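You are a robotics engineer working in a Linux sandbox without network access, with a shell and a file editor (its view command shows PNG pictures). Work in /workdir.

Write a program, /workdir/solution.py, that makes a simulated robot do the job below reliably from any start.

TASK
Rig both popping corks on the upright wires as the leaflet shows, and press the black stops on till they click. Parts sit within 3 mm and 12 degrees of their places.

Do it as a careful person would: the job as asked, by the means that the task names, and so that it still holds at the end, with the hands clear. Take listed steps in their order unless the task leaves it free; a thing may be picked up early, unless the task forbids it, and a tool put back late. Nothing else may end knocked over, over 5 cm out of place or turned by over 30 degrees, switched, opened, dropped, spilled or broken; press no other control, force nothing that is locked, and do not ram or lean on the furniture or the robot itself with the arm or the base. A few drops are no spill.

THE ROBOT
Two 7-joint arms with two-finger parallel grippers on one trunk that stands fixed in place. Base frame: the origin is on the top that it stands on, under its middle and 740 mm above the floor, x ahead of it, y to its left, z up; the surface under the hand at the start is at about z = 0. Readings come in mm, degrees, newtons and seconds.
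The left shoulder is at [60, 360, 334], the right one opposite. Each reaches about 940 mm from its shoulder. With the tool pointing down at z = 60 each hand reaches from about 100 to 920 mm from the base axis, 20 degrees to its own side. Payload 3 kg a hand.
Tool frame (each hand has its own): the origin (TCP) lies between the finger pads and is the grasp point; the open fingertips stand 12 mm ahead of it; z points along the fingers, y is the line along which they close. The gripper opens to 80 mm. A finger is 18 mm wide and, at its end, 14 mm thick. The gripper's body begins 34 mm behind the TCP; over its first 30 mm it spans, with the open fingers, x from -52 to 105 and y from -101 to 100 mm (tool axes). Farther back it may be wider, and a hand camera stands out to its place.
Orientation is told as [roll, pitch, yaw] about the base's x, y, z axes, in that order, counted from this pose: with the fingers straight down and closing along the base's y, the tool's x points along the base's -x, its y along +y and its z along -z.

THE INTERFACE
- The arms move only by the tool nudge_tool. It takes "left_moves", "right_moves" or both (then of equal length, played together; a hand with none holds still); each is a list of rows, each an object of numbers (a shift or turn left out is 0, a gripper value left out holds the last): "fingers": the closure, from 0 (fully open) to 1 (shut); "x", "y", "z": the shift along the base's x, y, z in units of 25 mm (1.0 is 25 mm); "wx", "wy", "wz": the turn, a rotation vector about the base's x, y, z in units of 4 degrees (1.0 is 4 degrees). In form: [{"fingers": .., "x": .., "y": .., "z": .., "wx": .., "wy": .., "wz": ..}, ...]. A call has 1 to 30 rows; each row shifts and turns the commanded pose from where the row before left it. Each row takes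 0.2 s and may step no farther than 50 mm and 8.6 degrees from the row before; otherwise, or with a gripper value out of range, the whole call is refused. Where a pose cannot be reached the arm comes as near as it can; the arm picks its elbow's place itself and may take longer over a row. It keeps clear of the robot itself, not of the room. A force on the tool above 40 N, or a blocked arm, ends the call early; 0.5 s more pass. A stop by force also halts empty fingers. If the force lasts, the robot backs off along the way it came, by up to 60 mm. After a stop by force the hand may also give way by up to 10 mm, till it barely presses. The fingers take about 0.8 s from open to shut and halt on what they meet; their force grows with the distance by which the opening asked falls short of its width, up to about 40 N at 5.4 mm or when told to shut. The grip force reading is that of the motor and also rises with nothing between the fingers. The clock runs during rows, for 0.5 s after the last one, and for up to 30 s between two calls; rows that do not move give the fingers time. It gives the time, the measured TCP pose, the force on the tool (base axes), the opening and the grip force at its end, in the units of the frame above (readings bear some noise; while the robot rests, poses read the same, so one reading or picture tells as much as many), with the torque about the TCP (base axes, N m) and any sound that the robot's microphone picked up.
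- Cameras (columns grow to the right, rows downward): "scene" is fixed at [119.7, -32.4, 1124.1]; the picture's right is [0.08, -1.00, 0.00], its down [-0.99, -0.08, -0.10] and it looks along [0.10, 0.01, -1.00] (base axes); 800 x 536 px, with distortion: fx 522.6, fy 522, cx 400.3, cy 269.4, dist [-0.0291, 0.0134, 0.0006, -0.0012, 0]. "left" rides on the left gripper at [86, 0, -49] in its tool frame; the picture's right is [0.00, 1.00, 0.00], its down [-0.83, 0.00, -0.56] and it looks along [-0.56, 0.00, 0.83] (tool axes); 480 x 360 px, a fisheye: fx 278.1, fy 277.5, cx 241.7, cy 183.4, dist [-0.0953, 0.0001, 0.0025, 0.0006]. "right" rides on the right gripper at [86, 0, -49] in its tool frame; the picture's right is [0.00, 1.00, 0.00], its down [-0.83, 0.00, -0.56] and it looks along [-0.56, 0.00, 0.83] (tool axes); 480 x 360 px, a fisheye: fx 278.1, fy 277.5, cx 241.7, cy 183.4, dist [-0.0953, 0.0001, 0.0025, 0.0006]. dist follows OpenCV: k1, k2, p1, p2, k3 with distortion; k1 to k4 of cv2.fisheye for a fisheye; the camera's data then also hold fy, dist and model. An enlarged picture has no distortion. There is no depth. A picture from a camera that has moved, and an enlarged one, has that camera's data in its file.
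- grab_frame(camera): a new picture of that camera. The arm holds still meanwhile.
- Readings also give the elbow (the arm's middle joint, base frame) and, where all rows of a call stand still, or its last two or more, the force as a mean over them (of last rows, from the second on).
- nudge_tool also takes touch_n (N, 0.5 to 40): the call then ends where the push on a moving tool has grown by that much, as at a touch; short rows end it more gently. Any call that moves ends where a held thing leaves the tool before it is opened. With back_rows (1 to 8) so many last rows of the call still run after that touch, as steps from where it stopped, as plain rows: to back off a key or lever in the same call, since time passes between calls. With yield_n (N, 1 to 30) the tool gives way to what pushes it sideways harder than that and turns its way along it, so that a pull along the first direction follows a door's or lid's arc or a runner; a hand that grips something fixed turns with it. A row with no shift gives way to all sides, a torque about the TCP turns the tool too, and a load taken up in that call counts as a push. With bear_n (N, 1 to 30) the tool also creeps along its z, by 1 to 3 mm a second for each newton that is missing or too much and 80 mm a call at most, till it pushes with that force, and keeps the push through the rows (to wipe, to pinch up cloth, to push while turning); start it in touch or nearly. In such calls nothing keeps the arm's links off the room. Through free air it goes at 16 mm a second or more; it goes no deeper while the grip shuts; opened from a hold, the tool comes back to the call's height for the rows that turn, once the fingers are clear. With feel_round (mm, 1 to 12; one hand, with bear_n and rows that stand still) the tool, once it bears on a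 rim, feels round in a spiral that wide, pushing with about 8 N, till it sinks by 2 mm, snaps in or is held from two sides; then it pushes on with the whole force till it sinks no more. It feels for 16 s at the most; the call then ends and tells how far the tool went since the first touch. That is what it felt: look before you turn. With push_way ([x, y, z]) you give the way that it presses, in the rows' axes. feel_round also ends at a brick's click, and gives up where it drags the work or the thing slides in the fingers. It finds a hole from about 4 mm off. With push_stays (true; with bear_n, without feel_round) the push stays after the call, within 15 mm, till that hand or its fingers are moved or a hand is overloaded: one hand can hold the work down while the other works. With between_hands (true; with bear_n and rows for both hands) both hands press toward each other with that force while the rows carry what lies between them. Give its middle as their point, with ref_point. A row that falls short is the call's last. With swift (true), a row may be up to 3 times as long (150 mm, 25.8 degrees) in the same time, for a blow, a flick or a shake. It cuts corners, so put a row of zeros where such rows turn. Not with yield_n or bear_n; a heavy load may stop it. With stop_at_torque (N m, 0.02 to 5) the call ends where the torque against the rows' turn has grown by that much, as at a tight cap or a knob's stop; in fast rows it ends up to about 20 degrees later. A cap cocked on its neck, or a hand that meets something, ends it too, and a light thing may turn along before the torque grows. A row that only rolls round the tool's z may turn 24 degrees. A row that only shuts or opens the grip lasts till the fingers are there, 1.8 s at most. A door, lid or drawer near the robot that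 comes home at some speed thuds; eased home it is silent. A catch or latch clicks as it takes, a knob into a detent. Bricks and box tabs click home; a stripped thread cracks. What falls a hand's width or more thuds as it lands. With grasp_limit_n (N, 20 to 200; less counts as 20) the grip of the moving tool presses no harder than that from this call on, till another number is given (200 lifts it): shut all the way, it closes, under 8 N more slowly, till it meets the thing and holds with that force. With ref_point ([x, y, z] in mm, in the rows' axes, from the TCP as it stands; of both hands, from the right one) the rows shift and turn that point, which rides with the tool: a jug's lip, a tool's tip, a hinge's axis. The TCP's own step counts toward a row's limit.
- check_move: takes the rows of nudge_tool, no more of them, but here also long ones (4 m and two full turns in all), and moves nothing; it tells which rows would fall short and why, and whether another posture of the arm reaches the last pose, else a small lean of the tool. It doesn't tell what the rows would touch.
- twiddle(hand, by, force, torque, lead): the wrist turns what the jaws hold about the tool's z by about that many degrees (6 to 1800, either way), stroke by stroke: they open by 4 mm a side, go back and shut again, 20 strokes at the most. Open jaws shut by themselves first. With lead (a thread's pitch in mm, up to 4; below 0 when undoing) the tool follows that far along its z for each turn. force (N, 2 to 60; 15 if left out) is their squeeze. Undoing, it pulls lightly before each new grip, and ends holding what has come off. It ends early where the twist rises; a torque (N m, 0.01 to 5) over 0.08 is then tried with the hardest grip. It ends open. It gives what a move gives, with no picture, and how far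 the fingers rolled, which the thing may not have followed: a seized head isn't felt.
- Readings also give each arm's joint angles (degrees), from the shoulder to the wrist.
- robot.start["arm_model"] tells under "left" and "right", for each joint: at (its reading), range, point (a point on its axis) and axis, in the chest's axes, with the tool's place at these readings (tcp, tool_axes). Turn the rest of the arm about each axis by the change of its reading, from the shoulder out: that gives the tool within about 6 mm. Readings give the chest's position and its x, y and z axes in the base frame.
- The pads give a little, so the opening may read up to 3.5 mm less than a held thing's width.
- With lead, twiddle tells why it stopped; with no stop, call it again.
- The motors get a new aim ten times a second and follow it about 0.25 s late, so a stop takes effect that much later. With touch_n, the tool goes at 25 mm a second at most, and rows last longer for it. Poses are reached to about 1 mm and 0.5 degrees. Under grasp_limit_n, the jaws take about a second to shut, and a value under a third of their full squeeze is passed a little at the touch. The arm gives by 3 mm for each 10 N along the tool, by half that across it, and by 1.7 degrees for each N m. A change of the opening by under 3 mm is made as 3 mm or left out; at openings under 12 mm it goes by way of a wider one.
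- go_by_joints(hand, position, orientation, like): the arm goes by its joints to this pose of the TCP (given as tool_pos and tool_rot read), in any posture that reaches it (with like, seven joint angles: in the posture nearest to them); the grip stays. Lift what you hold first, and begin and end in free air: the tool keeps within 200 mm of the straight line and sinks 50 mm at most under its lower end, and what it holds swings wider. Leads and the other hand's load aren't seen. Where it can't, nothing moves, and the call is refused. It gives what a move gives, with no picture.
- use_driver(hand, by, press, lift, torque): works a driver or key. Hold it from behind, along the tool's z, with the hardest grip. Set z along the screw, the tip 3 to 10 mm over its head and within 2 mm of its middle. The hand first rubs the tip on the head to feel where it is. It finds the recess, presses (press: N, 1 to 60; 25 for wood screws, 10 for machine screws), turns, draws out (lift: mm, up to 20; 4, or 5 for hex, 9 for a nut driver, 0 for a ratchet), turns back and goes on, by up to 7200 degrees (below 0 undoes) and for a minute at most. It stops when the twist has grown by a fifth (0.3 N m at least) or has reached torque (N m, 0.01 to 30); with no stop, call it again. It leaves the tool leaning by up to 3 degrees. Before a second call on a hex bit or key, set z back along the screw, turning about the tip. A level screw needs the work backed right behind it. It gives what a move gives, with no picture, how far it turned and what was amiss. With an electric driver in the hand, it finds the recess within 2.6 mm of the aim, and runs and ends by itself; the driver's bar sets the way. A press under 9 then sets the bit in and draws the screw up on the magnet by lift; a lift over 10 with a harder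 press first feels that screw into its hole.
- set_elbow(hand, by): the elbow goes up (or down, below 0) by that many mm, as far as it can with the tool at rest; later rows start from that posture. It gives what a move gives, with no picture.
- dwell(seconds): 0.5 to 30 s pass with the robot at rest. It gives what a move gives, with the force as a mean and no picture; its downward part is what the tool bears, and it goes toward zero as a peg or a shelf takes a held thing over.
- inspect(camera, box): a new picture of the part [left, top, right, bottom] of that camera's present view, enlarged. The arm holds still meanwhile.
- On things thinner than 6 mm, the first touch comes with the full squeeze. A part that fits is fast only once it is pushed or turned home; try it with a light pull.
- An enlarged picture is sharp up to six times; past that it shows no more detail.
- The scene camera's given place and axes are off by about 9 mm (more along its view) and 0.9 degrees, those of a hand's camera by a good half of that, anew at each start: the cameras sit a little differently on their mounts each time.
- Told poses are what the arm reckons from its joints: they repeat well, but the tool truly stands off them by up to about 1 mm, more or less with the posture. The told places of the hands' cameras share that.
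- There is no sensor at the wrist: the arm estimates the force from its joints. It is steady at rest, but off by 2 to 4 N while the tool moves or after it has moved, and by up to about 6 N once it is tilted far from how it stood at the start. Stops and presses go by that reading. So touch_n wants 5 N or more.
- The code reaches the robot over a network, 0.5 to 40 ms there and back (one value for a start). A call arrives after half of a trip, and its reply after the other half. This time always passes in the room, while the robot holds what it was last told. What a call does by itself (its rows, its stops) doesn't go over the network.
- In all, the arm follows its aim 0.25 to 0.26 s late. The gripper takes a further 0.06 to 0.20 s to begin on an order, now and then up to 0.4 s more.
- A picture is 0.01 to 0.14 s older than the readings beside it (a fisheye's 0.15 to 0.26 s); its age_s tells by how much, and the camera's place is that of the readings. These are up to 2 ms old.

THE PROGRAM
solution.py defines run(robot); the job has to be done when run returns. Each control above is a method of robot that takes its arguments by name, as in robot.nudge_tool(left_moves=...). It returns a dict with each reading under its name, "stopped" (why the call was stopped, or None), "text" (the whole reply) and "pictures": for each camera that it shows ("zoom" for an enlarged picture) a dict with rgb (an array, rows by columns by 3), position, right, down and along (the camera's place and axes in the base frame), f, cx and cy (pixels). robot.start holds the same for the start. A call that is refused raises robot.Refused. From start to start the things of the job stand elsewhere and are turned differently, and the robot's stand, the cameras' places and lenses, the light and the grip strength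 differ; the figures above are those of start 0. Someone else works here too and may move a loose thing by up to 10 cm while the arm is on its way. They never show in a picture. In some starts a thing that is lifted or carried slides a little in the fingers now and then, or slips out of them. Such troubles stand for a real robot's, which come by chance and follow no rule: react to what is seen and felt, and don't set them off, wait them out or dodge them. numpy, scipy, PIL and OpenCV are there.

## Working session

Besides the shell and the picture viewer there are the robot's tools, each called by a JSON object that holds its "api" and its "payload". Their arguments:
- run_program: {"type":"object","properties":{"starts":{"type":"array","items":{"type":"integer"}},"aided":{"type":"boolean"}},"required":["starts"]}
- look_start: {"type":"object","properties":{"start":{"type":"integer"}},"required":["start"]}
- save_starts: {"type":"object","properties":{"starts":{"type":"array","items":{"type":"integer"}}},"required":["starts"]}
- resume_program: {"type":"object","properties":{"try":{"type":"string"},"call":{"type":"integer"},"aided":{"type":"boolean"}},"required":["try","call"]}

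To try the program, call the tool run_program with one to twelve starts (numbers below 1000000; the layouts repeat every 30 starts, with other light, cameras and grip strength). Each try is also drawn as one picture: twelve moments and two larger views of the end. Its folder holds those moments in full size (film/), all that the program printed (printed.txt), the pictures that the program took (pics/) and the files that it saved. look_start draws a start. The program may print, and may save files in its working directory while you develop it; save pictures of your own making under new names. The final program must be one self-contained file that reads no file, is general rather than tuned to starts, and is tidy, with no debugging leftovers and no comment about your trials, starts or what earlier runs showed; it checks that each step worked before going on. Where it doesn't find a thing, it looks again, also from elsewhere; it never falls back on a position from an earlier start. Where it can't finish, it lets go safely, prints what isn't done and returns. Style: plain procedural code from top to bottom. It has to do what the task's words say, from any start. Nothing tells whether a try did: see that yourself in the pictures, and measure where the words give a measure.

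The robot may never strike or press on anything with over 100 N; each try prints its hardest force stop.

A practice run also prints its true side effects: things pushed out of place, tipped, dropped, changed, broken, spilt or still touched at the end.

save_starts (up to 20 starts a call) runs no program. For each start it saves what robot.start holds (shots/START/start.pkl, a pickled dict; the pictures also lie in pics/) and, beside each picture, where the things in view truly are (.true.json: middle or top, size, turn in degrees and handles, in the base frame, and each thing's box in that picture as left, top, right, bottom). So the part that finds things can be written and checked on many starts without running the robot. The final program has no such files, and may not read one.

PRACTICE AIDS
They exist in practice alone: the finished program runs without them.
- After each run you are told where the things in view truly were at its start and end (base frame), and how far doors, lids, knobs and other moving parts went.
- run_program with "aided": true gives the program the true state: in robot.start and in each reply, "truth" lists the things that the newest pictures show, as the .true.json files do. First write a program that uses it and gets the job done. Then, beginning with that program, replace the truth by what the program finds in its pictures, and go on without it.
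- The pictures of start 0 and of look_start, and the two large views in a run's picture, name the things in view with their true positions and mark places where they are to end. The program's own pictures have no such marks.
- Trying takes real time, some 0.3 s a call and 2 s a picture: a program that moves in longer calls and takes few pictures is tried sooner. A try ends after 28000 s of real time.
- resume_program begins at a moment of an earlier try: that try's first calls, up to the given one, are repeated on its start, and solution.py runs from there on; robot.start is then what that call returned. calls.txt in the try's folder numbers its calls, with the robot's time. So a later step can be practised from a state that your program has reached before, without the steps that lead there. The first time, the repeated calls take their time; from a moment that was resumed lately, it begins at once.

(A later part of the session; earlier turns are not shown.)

```bash
cd /workdir && cat src/e_plan.py src/g_act.py
```

```text
# ---------------------------------------------------------------- planning moves

TRAVEL_HEIGHT, HOVER, OVER_TIP = 330, 60, 18
JOINT_MARGINS = np.array([8, 8, 8, 4, 8, 8, 8])

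# Balls that cover the hand with a margin, as x, y, z in tool axes and radius: its body, what sticks out
# of that, its flange, and the camera. The camera's line of sight to the fingers has balls of its own.
HAND_BALLS = ([(0, y, z, 26) for y in range(-84, 85, 21) for z in (-54, -92)]
              + [(-39, y, z, 20) for y in (-6, 6) for z in (-57, -75)] + [(0, 65, -135, 32)]
              + [(0, 0, z, 54) for z in range(-135, -291, -31)]
              + [(95, 0, -69, 31), (65, 0, -95, 24)])
SIGHT_BALLS = [(64, 0, -35, 6), (48, 0, -26, 6), (34, 0, -18, 5)]


def hand_balls(narrow, wide, held=None):
    """The balls of the hand, of its fingers anywhere between two openings, and of what they hold."""
    fingers = [(x, y, z, 4) for x in (-5, 5) for y in np.linspace(narrow / 2 + 4, wide / 2 + 10.5, 4) for z in (4, -4)]
    fingers += [(0, wide / 2 + 10, -14, 11), (0, wide / 2 + 16, -27, 11)]
    balls = [HAND_BALLS, fingers, np.array(fingers) * [1, -1, 1, 1]]
    if held:
        inside = surface(held, KINDS[held['kind']]['profile'] * [.9, 1] - [0, 3.5])[:, ::6].reshape(-1, 3)
        balls.append(np.column_stack([inside, np.full(len(inside), 1.)]))
    return np.concatenate(balls)


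def clearance(poses, balls, solids):
    points = np.array([pose[:3] + balls[:, :3] @ tool_axes(pose).T for pose in poses])
    return (gaps(points, solids) - balls[:, 3]).min()


def links(hand, angles):
    """A point on each joint's axis, these axes, and the tool's place and axes at the joint angles."""
    model = job[hand]['model']
    turns = Rotation.from_rotvec(model['axis'] * (angles - model['at'])[:, None], degrees=True).as_matrix()
    spin, offset, points, axes = np.eye(3), job['chest'], [], []
    for point, axis, turn in zip(model['point'], model['axis'], turns):
        points.append(spin @ point + offset)
        axes.append(spin @ axis)
        spin = spin @ turn
        offset = points[-1] - spin @ point
    return np.array(points), np.array(axes), spin @ model['tcp'] + offset, spin @ model['tool_axes'].T


def resting_arm(hand):
    points, _, place, axes = links(hand, job[hand]['rest'])
    return [rod(points[0], points[3], 90), rod(points[3], points[5], 90), rod(place - 320 * axes[:, 2], place, 120)]


def follow(hand, state, poses, balls, solids):
    """The state, a pose and joint angles, after the way through the poses; None if that way isn't free.

    The arm is taken to move its joints as little as it can, as the robot does.
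    """
    steps, angles = along_path(state[0], poses, 25, 5), state[1]
    solids = solids + resting_arm(OTHER[hand])
    if clearance(steps, balls, solids) < 0:
        return None
    low, high = job[hand]['model']['range'].T
    low, high, forearm = np.minimum(low + JOINT_MARGINS, angles - 1), np.maximum(high - JOINT_MARGINS, angles + 1), []
    for pose in steps:
        for most in (25, 2):
            points, axes, place, frame = links(hand, angles)
            error = np.r_[(pose[:3] - place) / 1000, np.cross(frame.T, tool_axes(pose).T).sum(0) / 2]
            jacobian = np.r_[np.cross(axes, place - points).T / 1000, axes.T]
            change = np.degrees(jacobian.T @ np.linalg.solve(jacobian @ jacobian.T + 1e-5 * np.eye(6), error))
            angles = angles + change
            if np.abs(change).max() > most or (angles < low).any() or (angles > high).any():
                return None
        forearm += [*np.linspace(points[3], points[5], 6), points[5] + 45 * axes[5], points[5] - 45 * axes[5]]
    return (poses[-1], angles) if gaps(np.array(forearm), solids).min() > 75 else None


def state_of(hand):
    return job[hand]['pose'], np.array(job['reply'][hand + '_joint angles'])


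def reachable(hand, poses):
    """Whether the robot's own check, which knows its body, lets the hand go through the poses."""
    steps = along_path(job[hand]['pose'], poses, 300, 40)[:30]
    return 'would fall short' not in job['robot'].check_move(**{hand + '_moves': rows_for(hand, steps)})['text']


def raised(pose):
    return np.r_[pose[:2], max(pose[2], TRAVEL_HEIGHT), pose[3:]]


def route(start, goal):
    return [raised(start), raised(goal), goal]


def backed(pose, by=HOVER):
    return shifted(pose, -by * tool_axes(pose)[:, 2])


def in_tool(pose, part):
    axes = tool_axes(pose)
    return dict(part, middle=(part['middle'] - pose[:3]) @ axes, axis=part['axis'] @ axes)


def carried(place, axes, held):
    return dict(held, middle=place + axes @ held['middle'], axis=axes @ held['axis'])


def fingertip_drop(pitch):
    """How far under the TCP the fingertips reach, with a little to spare."""
    return 1 + 12.3 * np.cos(np.radians(pitch)) + 9 * abs(np.sin(np.radians(pitch)))


def grasp_pose(part, yaw, pitch, slide):
    """Where to hold the part, with the fingers clear of the ground and the hand's body clear of the part."""
    kind = KINDS[part['kind']]
    pose = np.r_[part['middle'] + (kind['grip'] + slide) * part['axis'], yaw, pitch]
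    pose = backed(pose, max(0, -28 - surface(in_tool(pose, part), kind['profile'])[..., 2].min()))
    pose[2] = max(pose[2], support_under(part['middle']) + fingertip_drop(pitch))
    return pose


def grasps(part, crosswise):
    """Ways to take the part, the likeliest first. Crosswise, a lying part is taken by its ends."""
    kind, solids, found = KINDS[part['kind']], all_solids(part), []
    width = 2 * (kind['half'] if crosswise else kind['radius'])
    if upright(part):
        ways = itertools.product(range(-240, 241, 15), (0, 20, 40, 55), [0])
    else:
        yaws = bearing(part['axis']) + 90 * crosswise + np.arange(-360, 361, 180)
        slides = [-kind['grip']] if crosswise else (0, -kind['half'] / 2.5, kind['half'] / 2.5)
        ways = itertools.product(yaws[np.abs(yaws) < 270], (0, -15, 15, 30, 40), slides)
    for (yaw, pitch, slide), gap in itertools.product(ways, (5 + width / 20, 3)):
        pose, opening = grasp_pose(part, yaw, pitch, slide), min(width + 2 * gap, 80)
        room, held = clearance([pose], np.r_[hand_balls(width, opening), SIGHT_BALLS], solids), in_tool(pose, part)
        # A camera that looks along the hole sees best where it is.
        askew = abs(np.cross(held['axis'], unit(CAMERA_AT))[1])
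        for hand in SIDE if room > .5 else ():
            cost = (15 * askew + 6 * (pitch > 45) + abs(slide) * 3 + 8 * max(4.5 - room, 0) + 12 * (gap == 3)
                    + abs(yaw + SIDE[hand] * 20) * .03 - np.clip(SIDE[hand] * pose[1], -300, 150) * .04
                    + 10 * sum(np.abs(pose - earlier).max() < 10 for earlier in job['tried']))
            found.append({'hand': hand, 'pose': pose, 'slide': slide, 'width': width, 'opening': opening,
                          'held': held, 'cost': cost})
    return sorted(found, key=lambda grasp: grasp['cost'])


def parking_pose(hand):
    return np.array([400., SIDE[hand] * 450, 400, 0, 25])


def way_in(start, pose):
    return route(start, backed(pose)) + [pose]


def way_out(pose):
    return [backed(pose), raised(backed(pose))]


def after_pick(part, grasp):
    """The arm's state once it has come from its parking place and lifted the part so, or None if it can't."""
    hand, pose = grasp['hand'], grasp['pose']
    state, solids = (parking_pose(hand), job[hand]['rest']), all_solids(part)
    state = follow(hand, state, way_in(state[0], pose), hand_balls(grasp['width'], grasp['opening']), solids)
    return state and follow(hand, state, way_out(pose), hand_balls(grasp['width'], grasp['opening'], grasp['held']), solids)


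def upright_pitch(held):
    """The tool's pitch at which the held part stands upright."""
    return np.degrees(np.arctan2(held['axis'][0], -held['axis'][2]))


def holding_pose(held, yaw, foot):
    """The tool's pose at which the held part stands upright with its foot at this point."""
    pose = np.array([0, 0, 0, yaw, upright_pitch(held)])
    return shifted(pose, foot + KINDS[held['kind']]['half'] * UP - tool_axes(pose) @ held['middle'])


def threading_depth(kind):
    """How far the part is led down the wire: the stop to its seat, the others till the tip is past the fingers."""
    return STOP_DEPTH if kind == 'black stop' else KINDS[kind]['half'] + KINDS[kind]['grip'] + 12


def sighting_poses(over, width):
    """Poses to either side, from which the camera sees the wire past the fingers."""
    return [shifted(backed(over, abs(over[4]) / 2.5), side * (26 + width) * tool_axes(over)[:, 1]) for side in (1, -1)]


def ways_to_thread(grasp, state, wire):
    """Ways to put the held part on the wire: the part as held, top end first, the yaw and the poses."""
    hand, held, tip = grasp['hand'], grasp['held'], wire['foot'] + WIRE_TOP * UP
    solids, balls = all_solids(wire), hand_balls(grasp['width'], grasp['opening'])
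    ends = [held, dict(held, axis=-held['axis'])][:1 + KINDS[held['kind']]['either_way']]
    ways = [(end, yaw) for end in ends for yaw in range(-240, 241, 15) if abs(upright_pitch(end)) < 100]
    for end, yaw in sorted(ways, key=lambda way: abs(way[1] + SIDE[hand] * 20) + abs(upright_pitch(way[0]) - 60) * 3):
        over, down = (holding_pose(end, yaw, tip + UP * z) for z in (OVER_TIP, -threading_depth(end['kind'])))
        sights = sighting_poses(over, grasp['width'])
        poses = route(state[0], sights[0]) + [sights[1], over, down, raised(down)]
        if clearance([down], balls, solids) > 2 and follow(hand, state, poses, balls, solids):
            yield end, yaw, poses


def direct_grasps(part, wire, most=None):
    """The grasps with which the part can go straight to the wire."""
    hopeless = set()
    for grasp in grasps(part, False)[:most]:
        pitch = upright_pitch(grasp['held'])
        if (KINDS[part['kind']]['either_way'] or abs(pitch) < 92) and (grasp['hand'], round(pitch)) not in hopeless:
            state = after_pick(part, grasp)
            if state and next(ways_to_thread(grasp, state, wire), None):
                yield grasp
            elif state:
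                hopeless.add((grasp['hand'], round(pitch)))


def other_grasps(part):
    """The grasps with which the part can at least be put elsewhere."""
    for crosswise in (False, True)[:2 - upright(part)]:
        yield from (grasp for grasp in grasps(part, crosswise) if after_pick(part, grasp))


def ways_to_set_down(grasp, wire):
    """Poses that put the held part on a free spot of the table, first those from where it can go straight to the wire."""
    hand, held, pitch, solids = grasp['hand'], grasp['held'], grasp['pose'][4], all_solids()
    lowest = surface(carried(0, tool_axes([0, 0, 0, 0, pitch]), held), KINDS[held['kind']]['profile'])[..., 2].min()
    height, balls = max(.5 - lowest, fingertip_drop(pitch)), hand_balls(grasp['width'], grasp['opening'], held)
    free = [np.array([x, y, 5.]) for x in range(160, 600, 40) for y in range(-480, 481, 40)]
    free = [spot for spot in free if gaps(spot, solids[1:]) > 35 + KINDS[held['kind']]['half']]
    free.sort(key=lambda spot: np.linalg.norm(spot - wire['foot'] - [-40, 0, 0]))
    spare = []
    for spot, yaw in itertools.product(free[:40:4], (0, 45, -45, 90, -90, 135, -135, 180, -180)):
        pose = np.r_[spot[:2], height, yaw, pitch]
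        if follow(hand, state_of(hand), way_in(job[hand]['pose'], pose), balls, solids):
            if next(direct_grasps(carried(pose[:3], tool_axes(pose), held), wire, 40), None):
                yield pose
            else:
                spare.append(pose)
    yield from spare


# ---------------------------------------------------------------- picking a part up

def forget(part):
    job['parts'] = [other for other in job['parts'] if other is not part]


def glance_at(part):
    """Look anew at the part and around it. Gives the part as it is now, or None if it isn't there."""
    forget(part)
    kinds = look_alikes(KINDS[part['kind']]['colour'])
    for hand in itertools.islice(vantages(part['middle'], 420, (14, 54, 34, 0)), 2):
        around = parts_in(look(hand, part['middle'], 140))
        note_parts(job['parts'] + [other for other in around if gaps(other['middle'], [part_solid(part)]) > 3])
        view = look(hand, part['middle'], 50)
        seen = max((resting_part(view, kind, part['middle'], 15, 15, part) for kind in kinds),
                   key=lambda found: found['score'])
        print('glance', hand, part, seen)
        if seen['score'] > SURE_MATCH:
            seen['checked'] = True
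            job['parts'] = [seen] + [other for other in job['parts'] if gaps(other['middle'], [part_solid(seen)]) > 3]
            return seen
    return None


def loose_part(kind, wire):
    """The loose part of this kind that lies handiest for the wire, freshly seen."""
    for wider in (None, False, True):
        if wider is not None:
            note_survey(survey(wider))
        for _ in range(6):
            known = sorted((part for part in job['parts'] if part['kind'] == kind), key=lambda part: -part['score'])
            known = known or [part for part in job['parts']
                              if KINDS[part['kind']]['colour'] == KINDS[kind]['colour'] and 'checked' not in part]
            if not known:
                break
            aside = wire['foot'] - placed(job['stand'], [0, 0, 0])
            part = max(known[:still_loose(kind)], key=lambda part: part['middle'] @ aside)
            part = part if part.pop('just_seen', False) else glance_at(part)
            if part and part['kind'] == kind:
                return part
    raise Impasse(f"no loose {kind} was found")


def hover(part, grasp):
    """Take the open hand over the part. Gives the part as seen from there and the grasp's pose fitted to it."""
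    hand, pose, kind = grasp['hand'], grasp['pose'], KINDS[part['kind']]
    go(hand, route(job[hand]['pose'], backed(pose)), width=grasp['opening'])
    seen = resting_part(look(hand, part['middle'], 22 + kind['half']), part['kind'], part['middle'], 8, 15, part)
    print('hover', seen)
    if seen['score'] < .3:
        raise Setback("it is no longer in its place")
    if kind['either_way'] and seen['axis'] @ part['axis'] < 0:
        seen['axis'] = -seen['axis']
    forget(part)
    job['parts'].append(seen)
    turn = 0 if upright(seen) else (bearing(seen['axis']) - bearing(part['axis']) + 180) % 360 - 180
    pose = grasp_pose(seen, pose[3] + turn, pose[4], grasp['slide'])
    if seen['axis'] @ part['axis'] < .9 or clearance([pose], hand_balls(grasp['width'], grasp['opening']), all_solids(seen)) < -1:
        seen['just_seen'] = True
        raise Setback("it lies otherwise than it seemed")
    return seen, pose


def pick(part, wire):
    """Take the part and lift it, if it can be so that it can go straight to the wire."""
    for hand in SIDE:
        park(hand)
    for grasp in itertools.chain(direct_grasps(part, wire), other_grasps(part)):
        hand = grasp['hand']
        if reachable(hand, way_in(job[hand]['pose'], grasp['pose']) + way_out(grasp['pose'])):
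            break
    else:
        raise Setback("there is no way to take it")
    print('grasp', grasp)
    job['tried'].append(grasp['pose'])
    part, pose = hover(part, grasp)
    settle(hand, backed(pose, 25))
    move(hand, [backed(job[hand]['pose'], -25)], step=5, touch_n=8)
    place = measured(hand)[0]
    print('approach', place - pose[:3], job['reply']['stopped'])
    if np.linalg.norm(place - pose[:3]) < 3.5:
        set_jaws(hand, 0)
        print('grip', grip_width(hand), job['reply'][hand + '_force'])
    if abs(grip_width(hand) + 1 - grasp['width']) > 3.5:
        set_jaws(hand, grasp['opening'])
        go(hand, way_out(pose))
        raise Setback("it didn't come between the fingers")
    forget(part)
    job['grasp'] = dict(grasp, held=in_tool(np.r_[place, pose[3:]], part))
    carry(way_out(pose))


def holds():
    """Whether the part that was picked is still in the fingers."""
    return job['grasp'] is not None and grip_width(job['grasp']['hand']) > job['grasp']['width'] / 2


def carry(poses):
    go(job['grasp']['hand'], poses)
    if not holds():
        raise Setback('the part slipped out of the fingers')


def see_held():
    """Note how the part sits in the fingers now."""
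    def part_of(numbers):
        axis = turned(0, numbers[3]) @ unit(np.array([0, numbers[4], 1]))
        return carried(view['place'], view['axes'], dict(held, middle=numbers[:3], axis=axis))

    hand, held = job['grasp']['hand'], job['grasp']['held']
    view = look(hand, carried(*measured(hand), held)['middle'], KINDS[held['kind']]['half'] + 14)
    pitch = np.degrees(np.arctan2(held['axis'][0], held['axis'][2]))
    before = np.array([held['middle'][0], 0, held['middle'][2], pitch, 0])
    still = best_part(view, part_of, [(before, [.3, .2, .3, .8, .01])], 2)
    slid = best_part(view, part_of, [(before + [0, 0, 0, turn, 0], [4, .2, 4, 8, .02]) for turn in range(-45, 46, 15)], 9)
    seen = slid if slid['score'] > still['score'] + .08 else still
    loc = lambda q: ((q['middle'] - view['place']) @ view['axes'], upright_pitch({'axis': q['axis'] @ view['axes']}), q['score'])
    print('held', held['middle'], upright_pitch(held), 'still', loc(still), 'slid', loc(slid), 'SLID' * (seen is slid))
    if seen['score'] > .45:
        job['grasp']['held'] = dict(seen, middle=(seen['middle'] - view['place']) @ view['axes'], axis=seen['axis'] @ view['axes'])
    return job['grasp']['held']


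def let_go(way):
    """Open the fingers a little and take them away through these poses."""
    grasp, job['grasp'] = job['grasp'], None
    set_jaws(grasp['hand'], grasp['opening'])
    print('let go', job['reply'].get('heard'))
    go(grasp['hand'], way)


def set_down(wire):
    """Put the held part on a free spot of the table."""
    hand = job['grasp']['hand']
    carry([raised(job[hand]['pose'])])
    held = see_held()
    pose = next((pose for pose in ways_to_set_down(job['grasp'], wire) if reachable(hand, way_in(job[hand]['pose'], pose))), None)
    if pose is None:
        raise Impasse(f"no place was found to put the {held['kind']} down")
    print('set down', pose)
    carry(route(job[hand]['pose'], backed(pose, 20)))
    move(hand, [pose], step=5, touch_n=6)
    job['parts'].append(carried(*measured(hand), held))
    let_go(way_out(pose))


# ---------------------------------------------------------------- threading

def wire_edges(view, tip):
    aside = WIRE_RADIUS * unit(np.cross(tip - view['camera'][0], UP))
    return line_edges(view, [tip + side * aside - 2 * UP for side in (1, -1)], [tip + side * aside - 16 * UP for side in (1, -1)], 15)


def sight_wire(wire, sights):
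    """Where the wire's tip is, by pictures from the two poses."""
    tip, views = wire['foot'] + WIRE_TOP * UP, []
    for pose in sights:
        carry([pose])
        views.append(look(job['grasp']['hand'], tip - 6 * UP, 22))
    score, seen = fit(views, wire_edges, [(tip, [3, 3, .01])], 4 * scale_at(views[0], tip))[0]
    print('wire', score, seen - tip)
    return seen if score > LEAST_MATCH else tip


def foot_of(held):
    return held['middle'] - KINDS[held['kind']]['half'] * held['axis']


def lower(hand, wire, by, force):
    """Lower the hand till it meets the force, and note whether a stop clicks home on the wire."""
    move(hand, [shifted(job[hand]['pose'], -by * UP)], step=3, touch_n=force)
    print('lower', job['grasp'] and foot_of(carried(*measured(hand), job['grasp']['held'])) - wire['foot'], bool(job['reply']['stopped']), job['reply'][hand + '_force'], job['reply'].get('heard'))
    wire['clicked'] |= any(sound in str(job['reply'].get('heard')) for sound in ('snap', 'click'))


def press(hand, wire):
    """Press on, harder each time, till the stop clicks."""
    for force in (16, 24, 32):
        if not wire['clicked']:
            lower(hand, wire, 3 + force / 2.5, force)


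def press_from_above(wire):
    """Press a stop that sits on the wire with the tips of the shut fingers."""
    knob = wire['foot'] + UP * (WIRE_TOP - STOP_DEPTH + 2 * KINDS['black stop']['half'])
    for hand, yaw in itertools.product(SIDE, (0, 90, -90)):
        if travel(hand, np.r_[knob + 50 * UP, yaw, 0]):
            set_jaws(hand, 0)
            settle(hand, np.r_[knob + 24 * UP, yaw, 0])
            lower(hand, wire, 16, 8)
            press(hand, wire)
            park(hand)
            return


def thread(wire):
    """Put the held part on the wire and let go of it."""
    grasp = job['grasp']
    hand = grasp['hand']
    see_held()
    way = next((way for way in ways_to_thread(grasp, state_of(hand), wire) if reachable(hand, way[2])), None)
    if way is None:
        raise Setback("it has to be taken anew to reach the wire")
    grasp['held'], yaw, poses = way
    print('way', yaw, upright_pitch(grasp['held']))
    carry(poses[:3])
    tip = sight_wire(wire, poses[2:4])
    for aside in AIMS:
        held, aim = see_held(), tip + turned(yaw) @ [*aside, 0]
        if held['axis'] @ way[0]['axis'] < .95:
            raise Setback("it has turned in the fingers")
        carry([holding_pose(held, yaw, aim + OVER_TIP * UP)])
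        settle(hand, holding_pose(held, yaw, aim + 5 * UP), foot_of(held))
        lower(hand, wire, 5 + threading_depth(held['kind']), 11)
        if foot_of(carried(*measured(hand), held))[2] < WIRE_TOP - 5 or wire['clicked']:
            break
        carry([shifted(job[hand]['pose'], OVER_TIP * UP)])
    else:
        raise Setback("it didn't go onto the wire")
    if held['kind'] == 'black stop':
        press(hand, wire)
    let_go([raised(job[hand]['pose'])])


AIMS = [(0, 0), (-1.7, 0), (1.7, 0), (0, 1.7), (0, -1.7), (-3.4, 0), (3.4, 0), (-5, 0), (5, 0)]


def sits_on(wire, kind):
    """Whether a part of this kind is seen in its place as the next on the wire."""
    due = on_wire(wire, kind)
    for hand in itertools.islice(vantages(due['middle'], 360, (0, -10, 14)), 2):
        seen = best_part(look(hand, due['middle'], 50), lambda middle: dict(due, middle=middle), [(due['middle'], [1, 1, 4])], 6)
        print('sits', kind, seen['score'], seen['middle'] - due['middle'])
        if seen['score'] > LEAST_MATCH:
            return True
    return False


# ---------------------------------------------------------------- the job

def rig(wire, kind):
    """Bring a part of the kind onto the wire, beginning anew after each setback."""
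    lifted = False
    for _ in range(10):
        try:
            if holds():
                set_down(wire)
            elif lifted and sits_on(wire, kind):
                if kind == 'black stop' and not wire['clicked']:
                    press_from_above(wire)
                wire['parts'].append(on_wire(wire, kind))
                return
            lifted, job['grasp'] = False, None
            pick(loose_part(kind, wire), wire)
            lifted = True
            thread(wire)
        except Setback as trouble:
            print(f'The {kind}: {trouble}.')
    raise Impasse(f"the {kind} couldn't be put on its wire")


SURE_MATCH = .5


def run(robot):
    begin(robot)
    set_up()
    print(job['stand'], job['leaflet'], job['boards'], *job['parts'], sep='\n')
    for step in STEPS:
        for wire, kind in zip(job['wires'], step):
            print('=====', kind)
            rig(wire, kind)
    for hand in SIDE:
        park(hand)
```

```bash
cd /workdir && cat src/f_setup.py src/z_dev.py off.py lg.sh res.sh sv.py; ls runs; ls shots/0 shots/0/pics
```

```text
# ---------------------------------------------------------------- getting about

def go(hand, poses, **options):
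    if not move(hand, poses, **options):
        raise Setback(f"the {hand} arm was stopped on its way ({job['reply']['stopped']})")


def settle(hand, pose, point=np.zeros(3)):
    """Go to the pose and trim it till this point, in tool axes, truly is where the pose would put it."""
    goal = pose[:3] + tool_axes(pose) @ point
    for _ in range(3):
        go(hand, [pose], step=10, touch_n=15)
        place, axes = measured(hand)
        miss = goal - place - axes @ point
        if np.linalg.norm(miss) < .4:
            break
        pose = shifted(pose, miss)


def park(hand):
    """Take the hand out of the way, with the arm in the posture that it first had there."""
    arm, goal = job[hand], parking_pose(hand)
    if np.abs(arm['pose'] - goal).max() > 3:
        poses = route(arm['pose'], goal)
        go(hand, poses if reachable(hand, poses) else poses[:1])
    angles = state_of(hand)[1]
    if np.abs(arm.setdefault('rest', angles) - angles).max() > 12:
        go(hand, [np.r_[arm['pose'][:2], goal[2], arm['pose'][3:]]])
        job['reply'] = job['robot'].go_by_joints(
            hand=hand, position=goal[:3].tolist(), orientation=[0, goal[4], 0], like=arm['rest'].tolist())
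        arm['pose'] = goal
        adopt_measured(hand)


def travel(hand, goal):
    """Take the empty hand to the pose by a free way. Gives False, and stays, where there is none."""
    poses = route(job[hand]['pose'], goal)
    if not follow(hand, state_of(hand), poses, hand_balls(0, 80), all_solids()):
        return False
    park(OTHER[hand])
    if not reachable(hand, poses):
        return False
    go(hand, poses, width=80)
    return True


def vantages(point, distance, pitches):
    """Take one hand after the other to places with a clear view of the point, and give that hand each time."""
    def cost(way):
        hand, pitch, yaw = way
        return (abs(yaw) + 50 * pitches.index(pitch) - np.clip(SIDE[hand] * point[1], -300, 150) * .5
                - 30 * (np.abs(job[hand]['pose'] - parking_pose(hand)).max() > 3))

    for hand, pitch, yaw in sorted(itertools.product(SIDE, pitches, (0, 45, -45, 90, -90)), key=cost):
        pose = viewpoint(point, distance, yaw, pitch)
        eye = pose[:3] + tool_axes(pose) @ CAMERA_AT
        if not hidden(eye, point + 25 * unit(eye - point), 12) and travel(hand, pose):
            yield hand


# ---------------------------------------------------------------- getting to know the cameras and the table

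# Edges of a finger's pad, in tool axes and from its gripping face.
PAD_LINES = np.array([[(8.7, 9.4, -4), (8.7, 9.4, 8)], [(8.7, 1, -5.3), (8.7, 8, -5.3)], [(8, 8.2, -5.3), (-8, 8.2, -5.3)],
                      [(-8.7, 1, -5.3), (-8.7, 8, -5.3)], [(8.7, 2, 9.95), (8.7, 12, 9.95)]])
TABLE_TONES = np.array([-.19, -.12])


def with_mount(view, mount):
    return dict(view, camera=camera_of(view, mount))


def pad_edges(view, shift):
    lines = PAD_LINES + [0, view['width'] / 2, 0]
    lines = view['place'] + np.concatenate([lines, lines * [1, -1, 1]]) @ view['axes'].T
    return line_edges(with_mount(view, np.r_[shift, 0, 0, 0]), lines[:, 0], lines[:, 1], 10)


def dot_edges(view, stand):
    return joined([ring_edges(view, dot + 8 * CIRCLE, np.ones(len(CIRCLE))) for dot in placed(stand, DOTS_ON_STAND)])


def learn_camera_place(hand):
    """Find where the camera sits by the finger pads in its picture, at two openings."""
    views = []
    for width in (46, 20):
        set_jaws(hand, width)
        views.append(look(hand, measured(hand)[0], 20 + width / 2))
    set_jaws(hand, 80)
    score, shift = fit(views, pad_edges, [(unit(CAMERA_AT) * back, [8, 8, 8]) for back in range(-16, 17, 2)], 55)[0]
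    print('pads', hand, score, shift)
    job[hand]['mount'][:3] = refine(views, pad_edges, shift, np.full(3, 3.), np.zeros((2, 2)), 4)


def learn_camera_turn(hand):
    """Find how the camera is turned, and the stand's exact place, by the two dots seen from several sides."""
    middle, side, seen = placed(job['stand'], DOTS_ON_STAND).mean(0), SIDE[hand], []
    park(OTHER[hand])
    for aside, yaw, pitch in ((-100, 0, 26), (160, 0, 26), (0, -90, 34), (0, -90, 10)):
        go(hand, [viewpoint(middle + [0, side * aside, 0], 440, side * yaw, pitch)])
        view = look(hand, middle, 80)
        score, stand = fit([view], dot_edges, [(job['stand'], [20, 20, 3])], 25 * scale_at(view, middle))[0]
        print('dots', hand, score, stand)
        if score > .5:
            seen.append((view, project(view, placed(stand, DOTS_ON_STAND))))

    def misses(numbers):
        mount, dots = np.r_[job[hand]['mount'][:3], numbers[:3]], placed(numbers[3:], DOTS_ON_STAND)
        return np.r_[np.ravel([(project(with_mount(view, mount), dots) - pixels) * 400 / view['f'] for view, pixels in seen]),
                     numbers[:3] * .4]

    if len(seen) < 2:
        raise Setback(f"the {hand} camera didn't make out the stand")
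    numbers = least_squares(misses, np.r_[0, 0, 0, job['stand']]).x
    print('turn', hand, numbers, misses(numbers).std())
    job[hand]['mount'][3:], job['stand'] = numbers[:3], numbers[3:]


def learn_cast(hand, views):
    """Set the camera's colours by the table, the coolest large thing that it sees."""
    views = [view for view in views if view['hand'] == hand]
    tones = np.concatenate([view['tones'][::8, ::8, :2].reshape(-1, 2) for view in views])
    job[hand]['cast'][:2] = np.median(tones[tones.sum(1) < np.percentile(tones.sum(1), 50)], axis=0) - TABLE_TONES
    for view in views:
        view['tones'] -= job[hand]['cast']


def survey(wider):
    """Pictures of the table from above, tile by tile; the wider survey looks from between the first one's places."""
    views = []
    for hand in SIDE:
        park(OTHER[hand])
        park(hand)
        for row, y in enumerate(range(450 + 90 * wider, -1, -180)):
            for x in range(160 - 90 * wider, 611, 180)[::(-1) ** row]:
                tile = np.array([x, SIDE[hand] * y, 0.])
                pose = viewpoint(tile, 480, 0, 34 + (340 - x) / 9)
                if reachable(hand, [pose]):
                    go(hand, [pose], width=80)
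                    views.append(look(hand, tile, 140))
    return views


def find_stand(views):
    """The stand's [x, y, yaw], by its orange and its green dot; None if they aren't there."""
    orange, green = ([on_level(view, pixel, STAND_TOP) for view in views
                      for pixel in spots(view, colour, 8 * scale_at(view, on_level(view, middle_of(view), STAND_TOP)))]
                     for colour in ('orange', 'green'))
    pairs = sorted(itertools.product(orange, green), key=lambda pair: abs(np.linalg.norm(pair[0] - pair[1]) - 100))
    for left, right in pairs[:12]:
        middle, yaw = (left + right) / 2, bearing(left - right) - 90
        pose = viewpoint(middle, 440, 0, 26)
        if abs(np.linalg.norm(left - right) - 100) < 15 and reachable('right', [pose]):
            go('right', [pose])
            view = look('right', middle, 80)
            guesses = [(np.r_[(middle - turned(yaw) @ DOTS_ON_STAND.mean(0))[:2], yaw + turn], [20, 20, 3]) for turn in range(-9, 10, 3)]
            score, stand = fit([view], dot_edges, guesses, 20 * scale_at(view, middle))[0]
            print('stand?', score, stand)
            if score > .8:
                return stand
    return None


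def note_survey(views):
    for view in views:
        view['camera'] = camera_of(view)
    note_furniture(views)
    note_parts([part for view in views for part in parts_in(dict(view))])


def set_up():
    for hand in SIDE:
        park(hand)
        learn_camera_place(hand)
    views = survey(False)
    for hand in SIDE:
        learn_cast(hand, views)
    job['stand'] = find_stand(views)
    if job['stand'] is None:
        job['stand'] = find_stand(survey(True))
    if job['stand'] is None:
        raise Setback("the stand wasn't found")
    for hand in ('right', 'left'):
        learn_camera_turn(hand)
    job['wires'] = [{'foot': foot, 'parts': [], 'clicked': False} for foot in placed(job['stand'], WIRES_ON_STAND)]
    note_survey(views)


import pickle, time, builtins, sys, os, traceback, copy
np.set_printoptions(suppress=True, precision=2, linewidth=200)
LOG = open('log.txt', 'w'); T0 = time.time(); COUNT = [0]
def short(a):
    if isinstance(a, float): return '%.2f' % a
    if isinstance(a, dict): return '{' + ' '.join(short(v) for k, v in a.items()) + '}'
    if isinstance(a, (tuple, list)): return '(' + ' '.join(map(short, a)) + ')'
    return str(a)
def print(*a, **k): builtins.print('[%d v%d]' % (time.time() - T0, COUNT[0] - 1), *map(short, a), file=LOG, flush=True, **k)
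_look = look
os.makedirs('views', exist_ok=True)
def look(hand, point, radius):
    v = _look(hand, point, radius)
    d = {k: x for k, x in v.items() if k != 'tones'}
    d.update(point=point, radius=radius, by=sys._getframe(1).f_code.co_name, cast=job[hand]['cast'].copy(), mount=job[hand]['mount'].copy(), rgb=LAST['rgb'], truth=LAST.get('truth'),
             job=copy.deepcopy({k: x for k, x in job.items() if k not in ('robot', 'reply')}), angles={h: job['reply'][h + '_joint angles'] for h in SIDE})
    for h in SIDE: d['job'][h]['lens']['rgb'] = np.zeros((360, 480, 0))
    pickle.dump(d, open('views/%03d.pkl' % COUNT[0], 'wb')); COUNT[0] += 1
    return v
LAST = {}
_tones_of = tones_of
def tones_of(rgb, cast):
    LAST['rgb'] = rgb; return _tones_of(rgb, cast)
_run = run
class Spy:
    def __init__(self, robot): self.r = robot
    def __getattr__(self, name):
        f = getattr(self.r, name)
        if name != 'inspect': return f
        def g(**k):
            r = f(**k); LAST['truth'] = r.get('truth'); return r
        return g
def run(robot):
    try: _run(Spy(robot))
    except Exception: print(traceback.format_exc())
    print('END', job['reply']['clock'])
import pickle,glob,time,os
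from mont import mont
import numpy as np
np.set_printoptions(suppress=True, precision=2, linewidth=200)
for f in sorted(glob.glob('src/[a-y]_*.py')): exec(compile(open(f).read(),f,'exec'))
STARTS=[3,8,9,12,13,14,15,18,21,29]
def data(s,run='010'):
    D=pickle.load(open(f'runs/{run}_start{s}/data.pkl','rb'))
    job.clear()
    for h in SIDE: job[h]={'mount':np.zeros(6)}
    return D
def draw(view,edges,scale=1,crop=None,col=(255,0,255)):
    im=view['rgb'][...,::-1].copy();p,n,w=edges;o=np.zeros(2)
    if crop:
        c=p[w>0].mean(0);o=np.clip(np.round(c-crop/2),0,480-crop).astype(int);im=im[o[1]:o[1]+crop,o[0]:o[0]+crop]
    im=cv2.resize(im,None,fx=scale,fy=scale,interpolation=cv2.INTER_CUBIC)
    for q in p[w>0]: cv2.circle(im,tuple(np.round(((q-o+.5)*scale-.5)*16).astype(int)),12,col,-1,cv2.LINE_AA,4)
    return im
def cal(s):
    D=data(s);M,X=pickle.load(open('v/mounts.pkl','rb'))[s]
    for h in SIDE: job[h]['mount']=M[h]
    for h in SIDE:
        T=np.concatenate([tones_of(v['rgb'][::4,::4],0).reshape(-1,3) for v in D['views'] if v['hand']==h and v['by']=='tile'][2:4]);w=T[:,:2].sum(1)
        job[h]['cast']=np.r_[np.median(T[w<np.percentile(w,60),:2],0)-[-.19,-.12],0]
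    for v in D['views']: v['camera']=camera_of(v);v['tones']=tones_of(v['rgb'],job[v['hand']]['cast'])
    D['stand']=X;D['things']=list(D['truth'].values());D['tiles']=[v for v in D['views'] if v['by']=='tile']
    return D
def kname(n): return {'line stop':'black stop','green popping cork':'green cork','orange popping cork':'orange cork'}.get(n,n)
class Fake: pass
def fake(s):
    r=Fake();r.start=pickle.load(open(f'shots/{s}/start.pkl','rb'));begin(r);job['reply']=dict(r.start)
    job.update(stand=np.array([390,0,0.]),leaflet=np.array([900,0,0.]),wires=[],parts=[],boards=[])
    for h in SIDE: job[h]['rest']=state_of(h)[1]
    for h in SIDE:
        st=follow(h,state_of(h),[np.array([400,SIDE[h]*450,400,0,25.])],np.array([[0,0,0,0.]]),[]) 
        job[h]['rest']=st[1];setstate(h,st)
def setstate(h,st): job[h]['pose']=st[0];job['reply'][h+'_joint angles']=st[1]
def load(run,n):
    d=glob.glob(f'runs/{run}*' if isinstance(run,str) else 'runs/%03d_*'%run)[0]
    v=pickle.load(open(f'{d}/views/{n:03d}.pkl','rb'))
    job.clear();job.update(v['job']);job['reply']={h+'_joint angles':v['angles'][h] for h in SIDE}
    v['tones']=tones_of(v['rgb'],v['cast']);return v
def show(ims,cols=4,name='v/x.png'):
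    ims=[i['rgb'][...,::-1] if isinstance(i,dict) else i for i in ims]
    h=max(i.shape[0] for i in ims);w=max(i.shape[1] for i in ims);cols=min(cols,len(ims));rows=-(-len(ims)//cols)
    out=np.zeros((rows*h,cols*w,3),np.uint8)
    for k,i in enumerate(ims): out[k//cols*h:k//cols*h+i.shape[0],k%cols*w:k%cols*w+i.shape[1]]=i
    cv2.imwrite(name,out)
def views_by(run,*names):
    d=glob.glob(f'runs/{run}*' if isinstance(run,str) else 'runs/%03d_*'%run)[0]
    for f in sorted(glob.glob(d+'/views/*.pkl')):
        n=int(f[-7:-4])
        if pickle.load(open(f,'rb'))['by'] in names: yield n,load(run,n)
def nearest(v): return min(job['parts'],key=lambda p:np.linalg.norm(p['middle']-v['point']))
#!/bin/bash
cat runs/$1*/log.txt | sed "s/stopped in row.*tool got/TOUCH/; s/egg weight/egg/g; s/ bead//g; s/black stop/stop/g; s/  */ /g" | cut -c1-${2:-200} | grep -v '^{\| dots \| pads \|^   '
#!/bin/bash
# res.sh RUN VIEW body.py : build a solution that restores the job at that view; prints the call number
d=$(ls -d runs/$1*|head -1); n=$(printf %03d $2)
cat src/*.py > solution.py
cat >> solution.py <<F
def restore(robot):
    v=pickle.load(open('/workdir/$d/views/$n.pkl','rb'));job.clear();job.update(v['job'],robot=robot,reply=robot.start)
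F
cat $3 >> solution.py
echo $d; grep inspect $d/calls.txt | sed -n "$(( $2 + 1 ))p"
exec(open('off.py').read())
import sys
show([load(int(sys.argv[1]) if sys.argv[1].isdigit() else sys.argv[1],int(n)) for n in sys.argv[2:]])
003_start1
004_start22
005_start0
006_start10
007_start0
008_start0
009_start12
009_start22
010_start12
010_start13
010_start14
010_start15
010_start18
010_start21
010_start29
010_start3
010_start8
010_start9
011_start0
012_start0
013_start0
014_start0
015_start0
016_start1
016_start2
016_start3
016_start4
shots/0:
pics
start.pkl

shots/0/pics:
000_left.json
000_left.png
000_left.true.json
000_right.json
000_right.png
000_right.true.json
000_scene.json
000_scene.png
000_scene.true.json
```

```bash
cd /workdir && ./lg.sh 016_start1 170 | tail -90
```

```text
[146 v32] glance right {egg [429.83 -94.87 11. ] [ 0. -0. 1.] 0.94} {egg [430.17 -94.9 11.01] [ 0. -0. 1.] 0.94}
[149 v32] grasp {right [430.17 -94.9 15.64 -15. 20. ] 0 15.00 26.50 {egg [-1.58 0. 4.35] [ 0.34 0. -0.94] 0.94 True} 6.96}
[155 v33] hover {egg [430.03 -95.62 11.09] [ 0. -0. 1.] 0.90}
[161 v33] approach [-0.13 -0.58 -0.04] None
[162 v33] grip 14.30 (-1.80 -0.60 -0.20)
[169 v34] held [-1.52 0.6 4.25] 20.00 still ([-1.41 -0.08 4.25] 19.55 0.76) slid ([-0.66 -0.06 3.84] 19.80 0.74) 
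[169 v34] way 15 19.55
[179 v36] wire 0.96 [ 0.1 0.61 -0. ]
[181 v37] held [-1.41 -0.08 4.25] 19.55 still ([-1.35 -0.03 4.23] 19.41 0.70) slid ([-0.44 0. 3.72] 19.92 0.65) 
[193 v37] lower [ -0.49 0.56 168.96] False (-0.40 -1.20 -0.40) None
[195 v37] let go thud
[200 v38] sits egg 0.98 [0.14 0.93 2.13]
[200 v38] ===== egg
[207 v40] glance right {egg [ 225.55 -128.8 11. ] [-0. 0. 1.] 0.99} {egg [ 226.14 -128.18 11. ] [ 0. -0. 1.] 0.77}
[213 v40] grasp {right [ 226.14 -128.18 16.21 135. 40. ] 0 15.00 26.50 {egg [-3.35 0. 3.99] [ 0.64 -0. -0.77] 0.77 True} 3.53}
[218 v41] hover {egg [ 226.15 -128.62 10.96] [-0. -0. 1.] 0.83}
[224 v41] approach [ 0.05 0.12 -0.51] None
[225 v41] grip 14.30 (1.40 2.20 -1.90)
[228 v41] The egg: the right arm was stopped on its way (stopped in row 5 (right hand): the held thing left the tool; the commanded pose is now the measured one).
[236 v43] glance right {stop [ 410.11 -163.57 6.45] [ 0.71 -0.7 -0. ] 0.78} {stop [ 410.03 -163.54 6.45] [ 0.72 -0.7 0. ] 0.76}
[242 v45] glance right {stop [205.15 -83.13 6.45] [-0.21 -0.98 0. ] 0.73} {egg [192.39 -95.28 7.5 ] [-0. 1. -0.] 0.11}
[248 v47] glance right {stop [205.15 -83.13 6.45] [-0.21 -0.98 0. ] 0.73} {egg [198.47 -99.97 11. ] [-0. -0. 1.] 0.76}
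[253 v47] grasp {right [198.47 -99.97 15.64 15. 20. ] 0 15.00 26.50 {egg [-1.59 0. 4.36] [ 0.34 0. -0.94] 0.76 True} 5.86}
[258 v48] hover {egg [ 198.79 -100.8 11.03] [ 0. -0. 1.] 0.80}
[264 v48] approach [-0.99 -0.8 -0.14] None
[266 v48] grip 14.30 (-1.00 0.80 -0.60)
[271 v49] held [-2.62 0.52 3.8 ] 20.00 still ([-2.46 -0.06 3.97] 20.06 0.69) slid ([-1.3 -0.03 3.46] 20.05 0.72) 
[271 v49] way 15 20.06
[281 v51] wire 0.58 [0.34 0.41 0. ]
[282 v52] held [-2.46 -0.06 3.97] 20.06 still ([-2.37 -0.06 3.99] 19.80 0.70) slid ([-1.28 -0.01 3.43] 20.11 0.70) 
[294 v52] lower [ 0.67 0.27 168.93] False (-1.30 -0.10 -0.20) None
[296 v52] let go thud
[301 v53] sits egg 0.98 [0.18 1.43 1.47]
[301 v53] ===== brass
[305 v55] glance right {brass [245.52 6.39 6.49] [-0. -0. 1.] 1.23} {brass [245.76 5.72 6.48] [-0. -0. 1.] 1.21}
[309 v55] grasp {left [ 245.76 5.72 16.21 -105. 40. ] 0 13.40 24.74 {brass [-6.25 0. 7.45] [ 0.64 -0. -0.77] 1.21 True} 7.53}
[314 v56] hover {brass [244.55 4.11 6.39] [-0. -0. 1.] 1.23}
[319 v56] approach [-0.15 -0.11 0.29] None
[320 v56] grip 12.20 (-1.90 -1.70 2.20)
[326 v57] held [-6.39 0.12 7.84] 40.00 still ([-6.68 0.09 7.29] 39.64 1.05) slid ([-9.44 0.01 7.99] 46.99 1.13) 
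[326 v57] way -15 39.64
[337 v59] wire 0.78 [-0.25 0.11 0. ]
[338 v60] held [-6.68 0.09 7.29] 39.64 still ([-6.54 0.03 7.33] 39.01 1.04) slid ([-6.41 0.03 7.35] 36.61 1.01) 
[348 v60] lower [ -0.19 -0.01 174.09] False (-1.50 -2.50 0.10) None
[349 v60] let go thud
[354 v61] sits brass 1.02 [0.01 0.55 0.21]
[354 v61] ===== brass
[362 v63] glance right {brass [ 485.3 -405.72 6.49] [-0. -0. 1.] 1.22} {brass [ 484.83 -405.74 6.49] [0. 0. 1.] 1.21}
[365 v63] grasp {right [ 484.83 -405.74 16.21 -45. 40. ] 0 13.40 24.74 {brass [-6.25 0. 7.44] [ 0.64 0. -0.77] 1.21 True} 1.16}
[368 v64] hover {brass [ 484.02 -406.42 6.47] [-0. 0. 1.] 1.23}
[373 v64] approach [0.28 1.02 0.39] None
[374 v64] grip 12.00 (-0.20 -1.40 2.30)
[380 v65] held [-6.91 -0.92 7.43] 40.00 still ([-7.17 0.06 7.04] 39.98 0.96) slid ([-11.68 -0.05 8.64] 45.82 1.07) SLID
[381 v65] way 15 45.82
[382 v65] The brass: the right arm was stopped on its way (stopped in row 5 (right hand): the held thing left the tool; the commanded pose is now the measured one).
[385 v66] sits brass 0.09 [-1. 1.04 -9.14]
[388 v67] sits brass 0.10 [-0.87 -0.46 -7.9 ]
[458 v87] glance right {brass [ 249.37 -180.91 6.5 ] [-0. -0. 1.] 1.08} {brass [ 250.09 -180.46 6.68] [-0.89 0.47 -0. ] 1.09}
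[464 v87] grasp {left [ 250.09 -180.46 16.15 -207.73 30. ] 0 13.40 24.74 {brass [-4.74 0. 8.2 ] [-0.87 -0. -0.5 ] 1.09 True} 25.79}
[472 v88] hover {brass [ 248.83 -181.49 6.64] [ 0.49 0.87 -0. ] 1.01}
[472 v88] The brass: it lies otherwise than it seemed.
[479 v88] grasp {left [ 248.83 -181.49 15.21 -119.5 -15. ] 0 13.40 24.74 {brass [2.22 0. 8.27] [-0.97 0. 0.26] 1.01} 17.04}
[484 v89] hover {brass [ 249.22 -181.62 6.6 ] [-0.88 0.48 -0. ] 1.02}
[484 v89] The brass: it lies otherwise than it seemed.
[490 v89] grasp {left [ 249.22 -181.62 16.21 -208.63 40. ] 0 13.40 24.74 {brass [-6.18 0. 7.36] [-0.77 0. -0.64] 1.02} 26.99}
[497 v90] hover {brass [ 248.86 -181.8 6.51] [ 0.46 0.89 -0. ] 1.02}
[497 v90] The brass: it lies otherwise than it seemed.
[505 v90] grasp {left [ 248.86 -181.8 15.21 -117.4 -15. ] 0 13.40 24.74 {brass [2.25 0. 8.4 ] [ 0.97 0. -0.26] 1.02} 24.00}
[510 v91] hover {brass [ 249.03 -181.58 6.57] [-0.89 0.46 -0. ] 1.02}
[510 v91] The brass: it lies otherwise than it seemed.
[518 v91] grasp {left [ 249.03 -181.58 16.15 -207.2 30. ] 0 13.40 24.74 {brass [-4.79 0. 8.3 ] [ 0.87 -0. 0.5 ] 1.02} 35.82}
[524 v92] hover {brass [ 248.7 -182.26 6.54] [-0.88 0.47 0. ] 0.99}
[529 v92] approach [-0.3 0.46 0.35] None
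[531 v92] grip 12.00 (-0.20 -2.10 2.30)
[535 v92] The brass: the left arm was stopped on its way (stopped in row 11 (left hand): the held thing left the tool; the commanded pose is now the measured one).
[686 v142] Traceback (most recent call last):
 File "solution.py", line 1356, in run
 try: _run(Spy(robot))
 ~~~~^^^^^^^^^^^^
 File "solution.py", line 1318, in run
 rig(wire, kind)
 ~~~^^^^^^^^^^^^
 File "solution.py", line 1300, in rig
 pick(loose_part(kind, wire), wire)
 ~~~~~~~~~~^^^^^^^^^^^^
 File "solution.py", line 1087, in loose_part
 raise Impasse(f"no loose {kind} was found")
<run_path>.Impasse: no loose brass was found

[686 v142] END 529.20
```

```bash
cd /workdir && python sv.py 016_start1 87 88 89 90 91 92 64 65 && cat runs/016_start1/printed.txt | head; ls runs/016_start1 runs/016_start1/film
```

```text
runs/016_start1:
calls.txt
film
film.png
log.txt
pics
printed.txt
solution.py
views

runs/016_start1/film:
00_0s.png
01_23s.png
02_50s.png
03_72s.png
04_106s.png
05_135s.png
06_172s.png
07_217s.png
08_270s.png
09_350s.png
10_439s.png
11_529s.png
```

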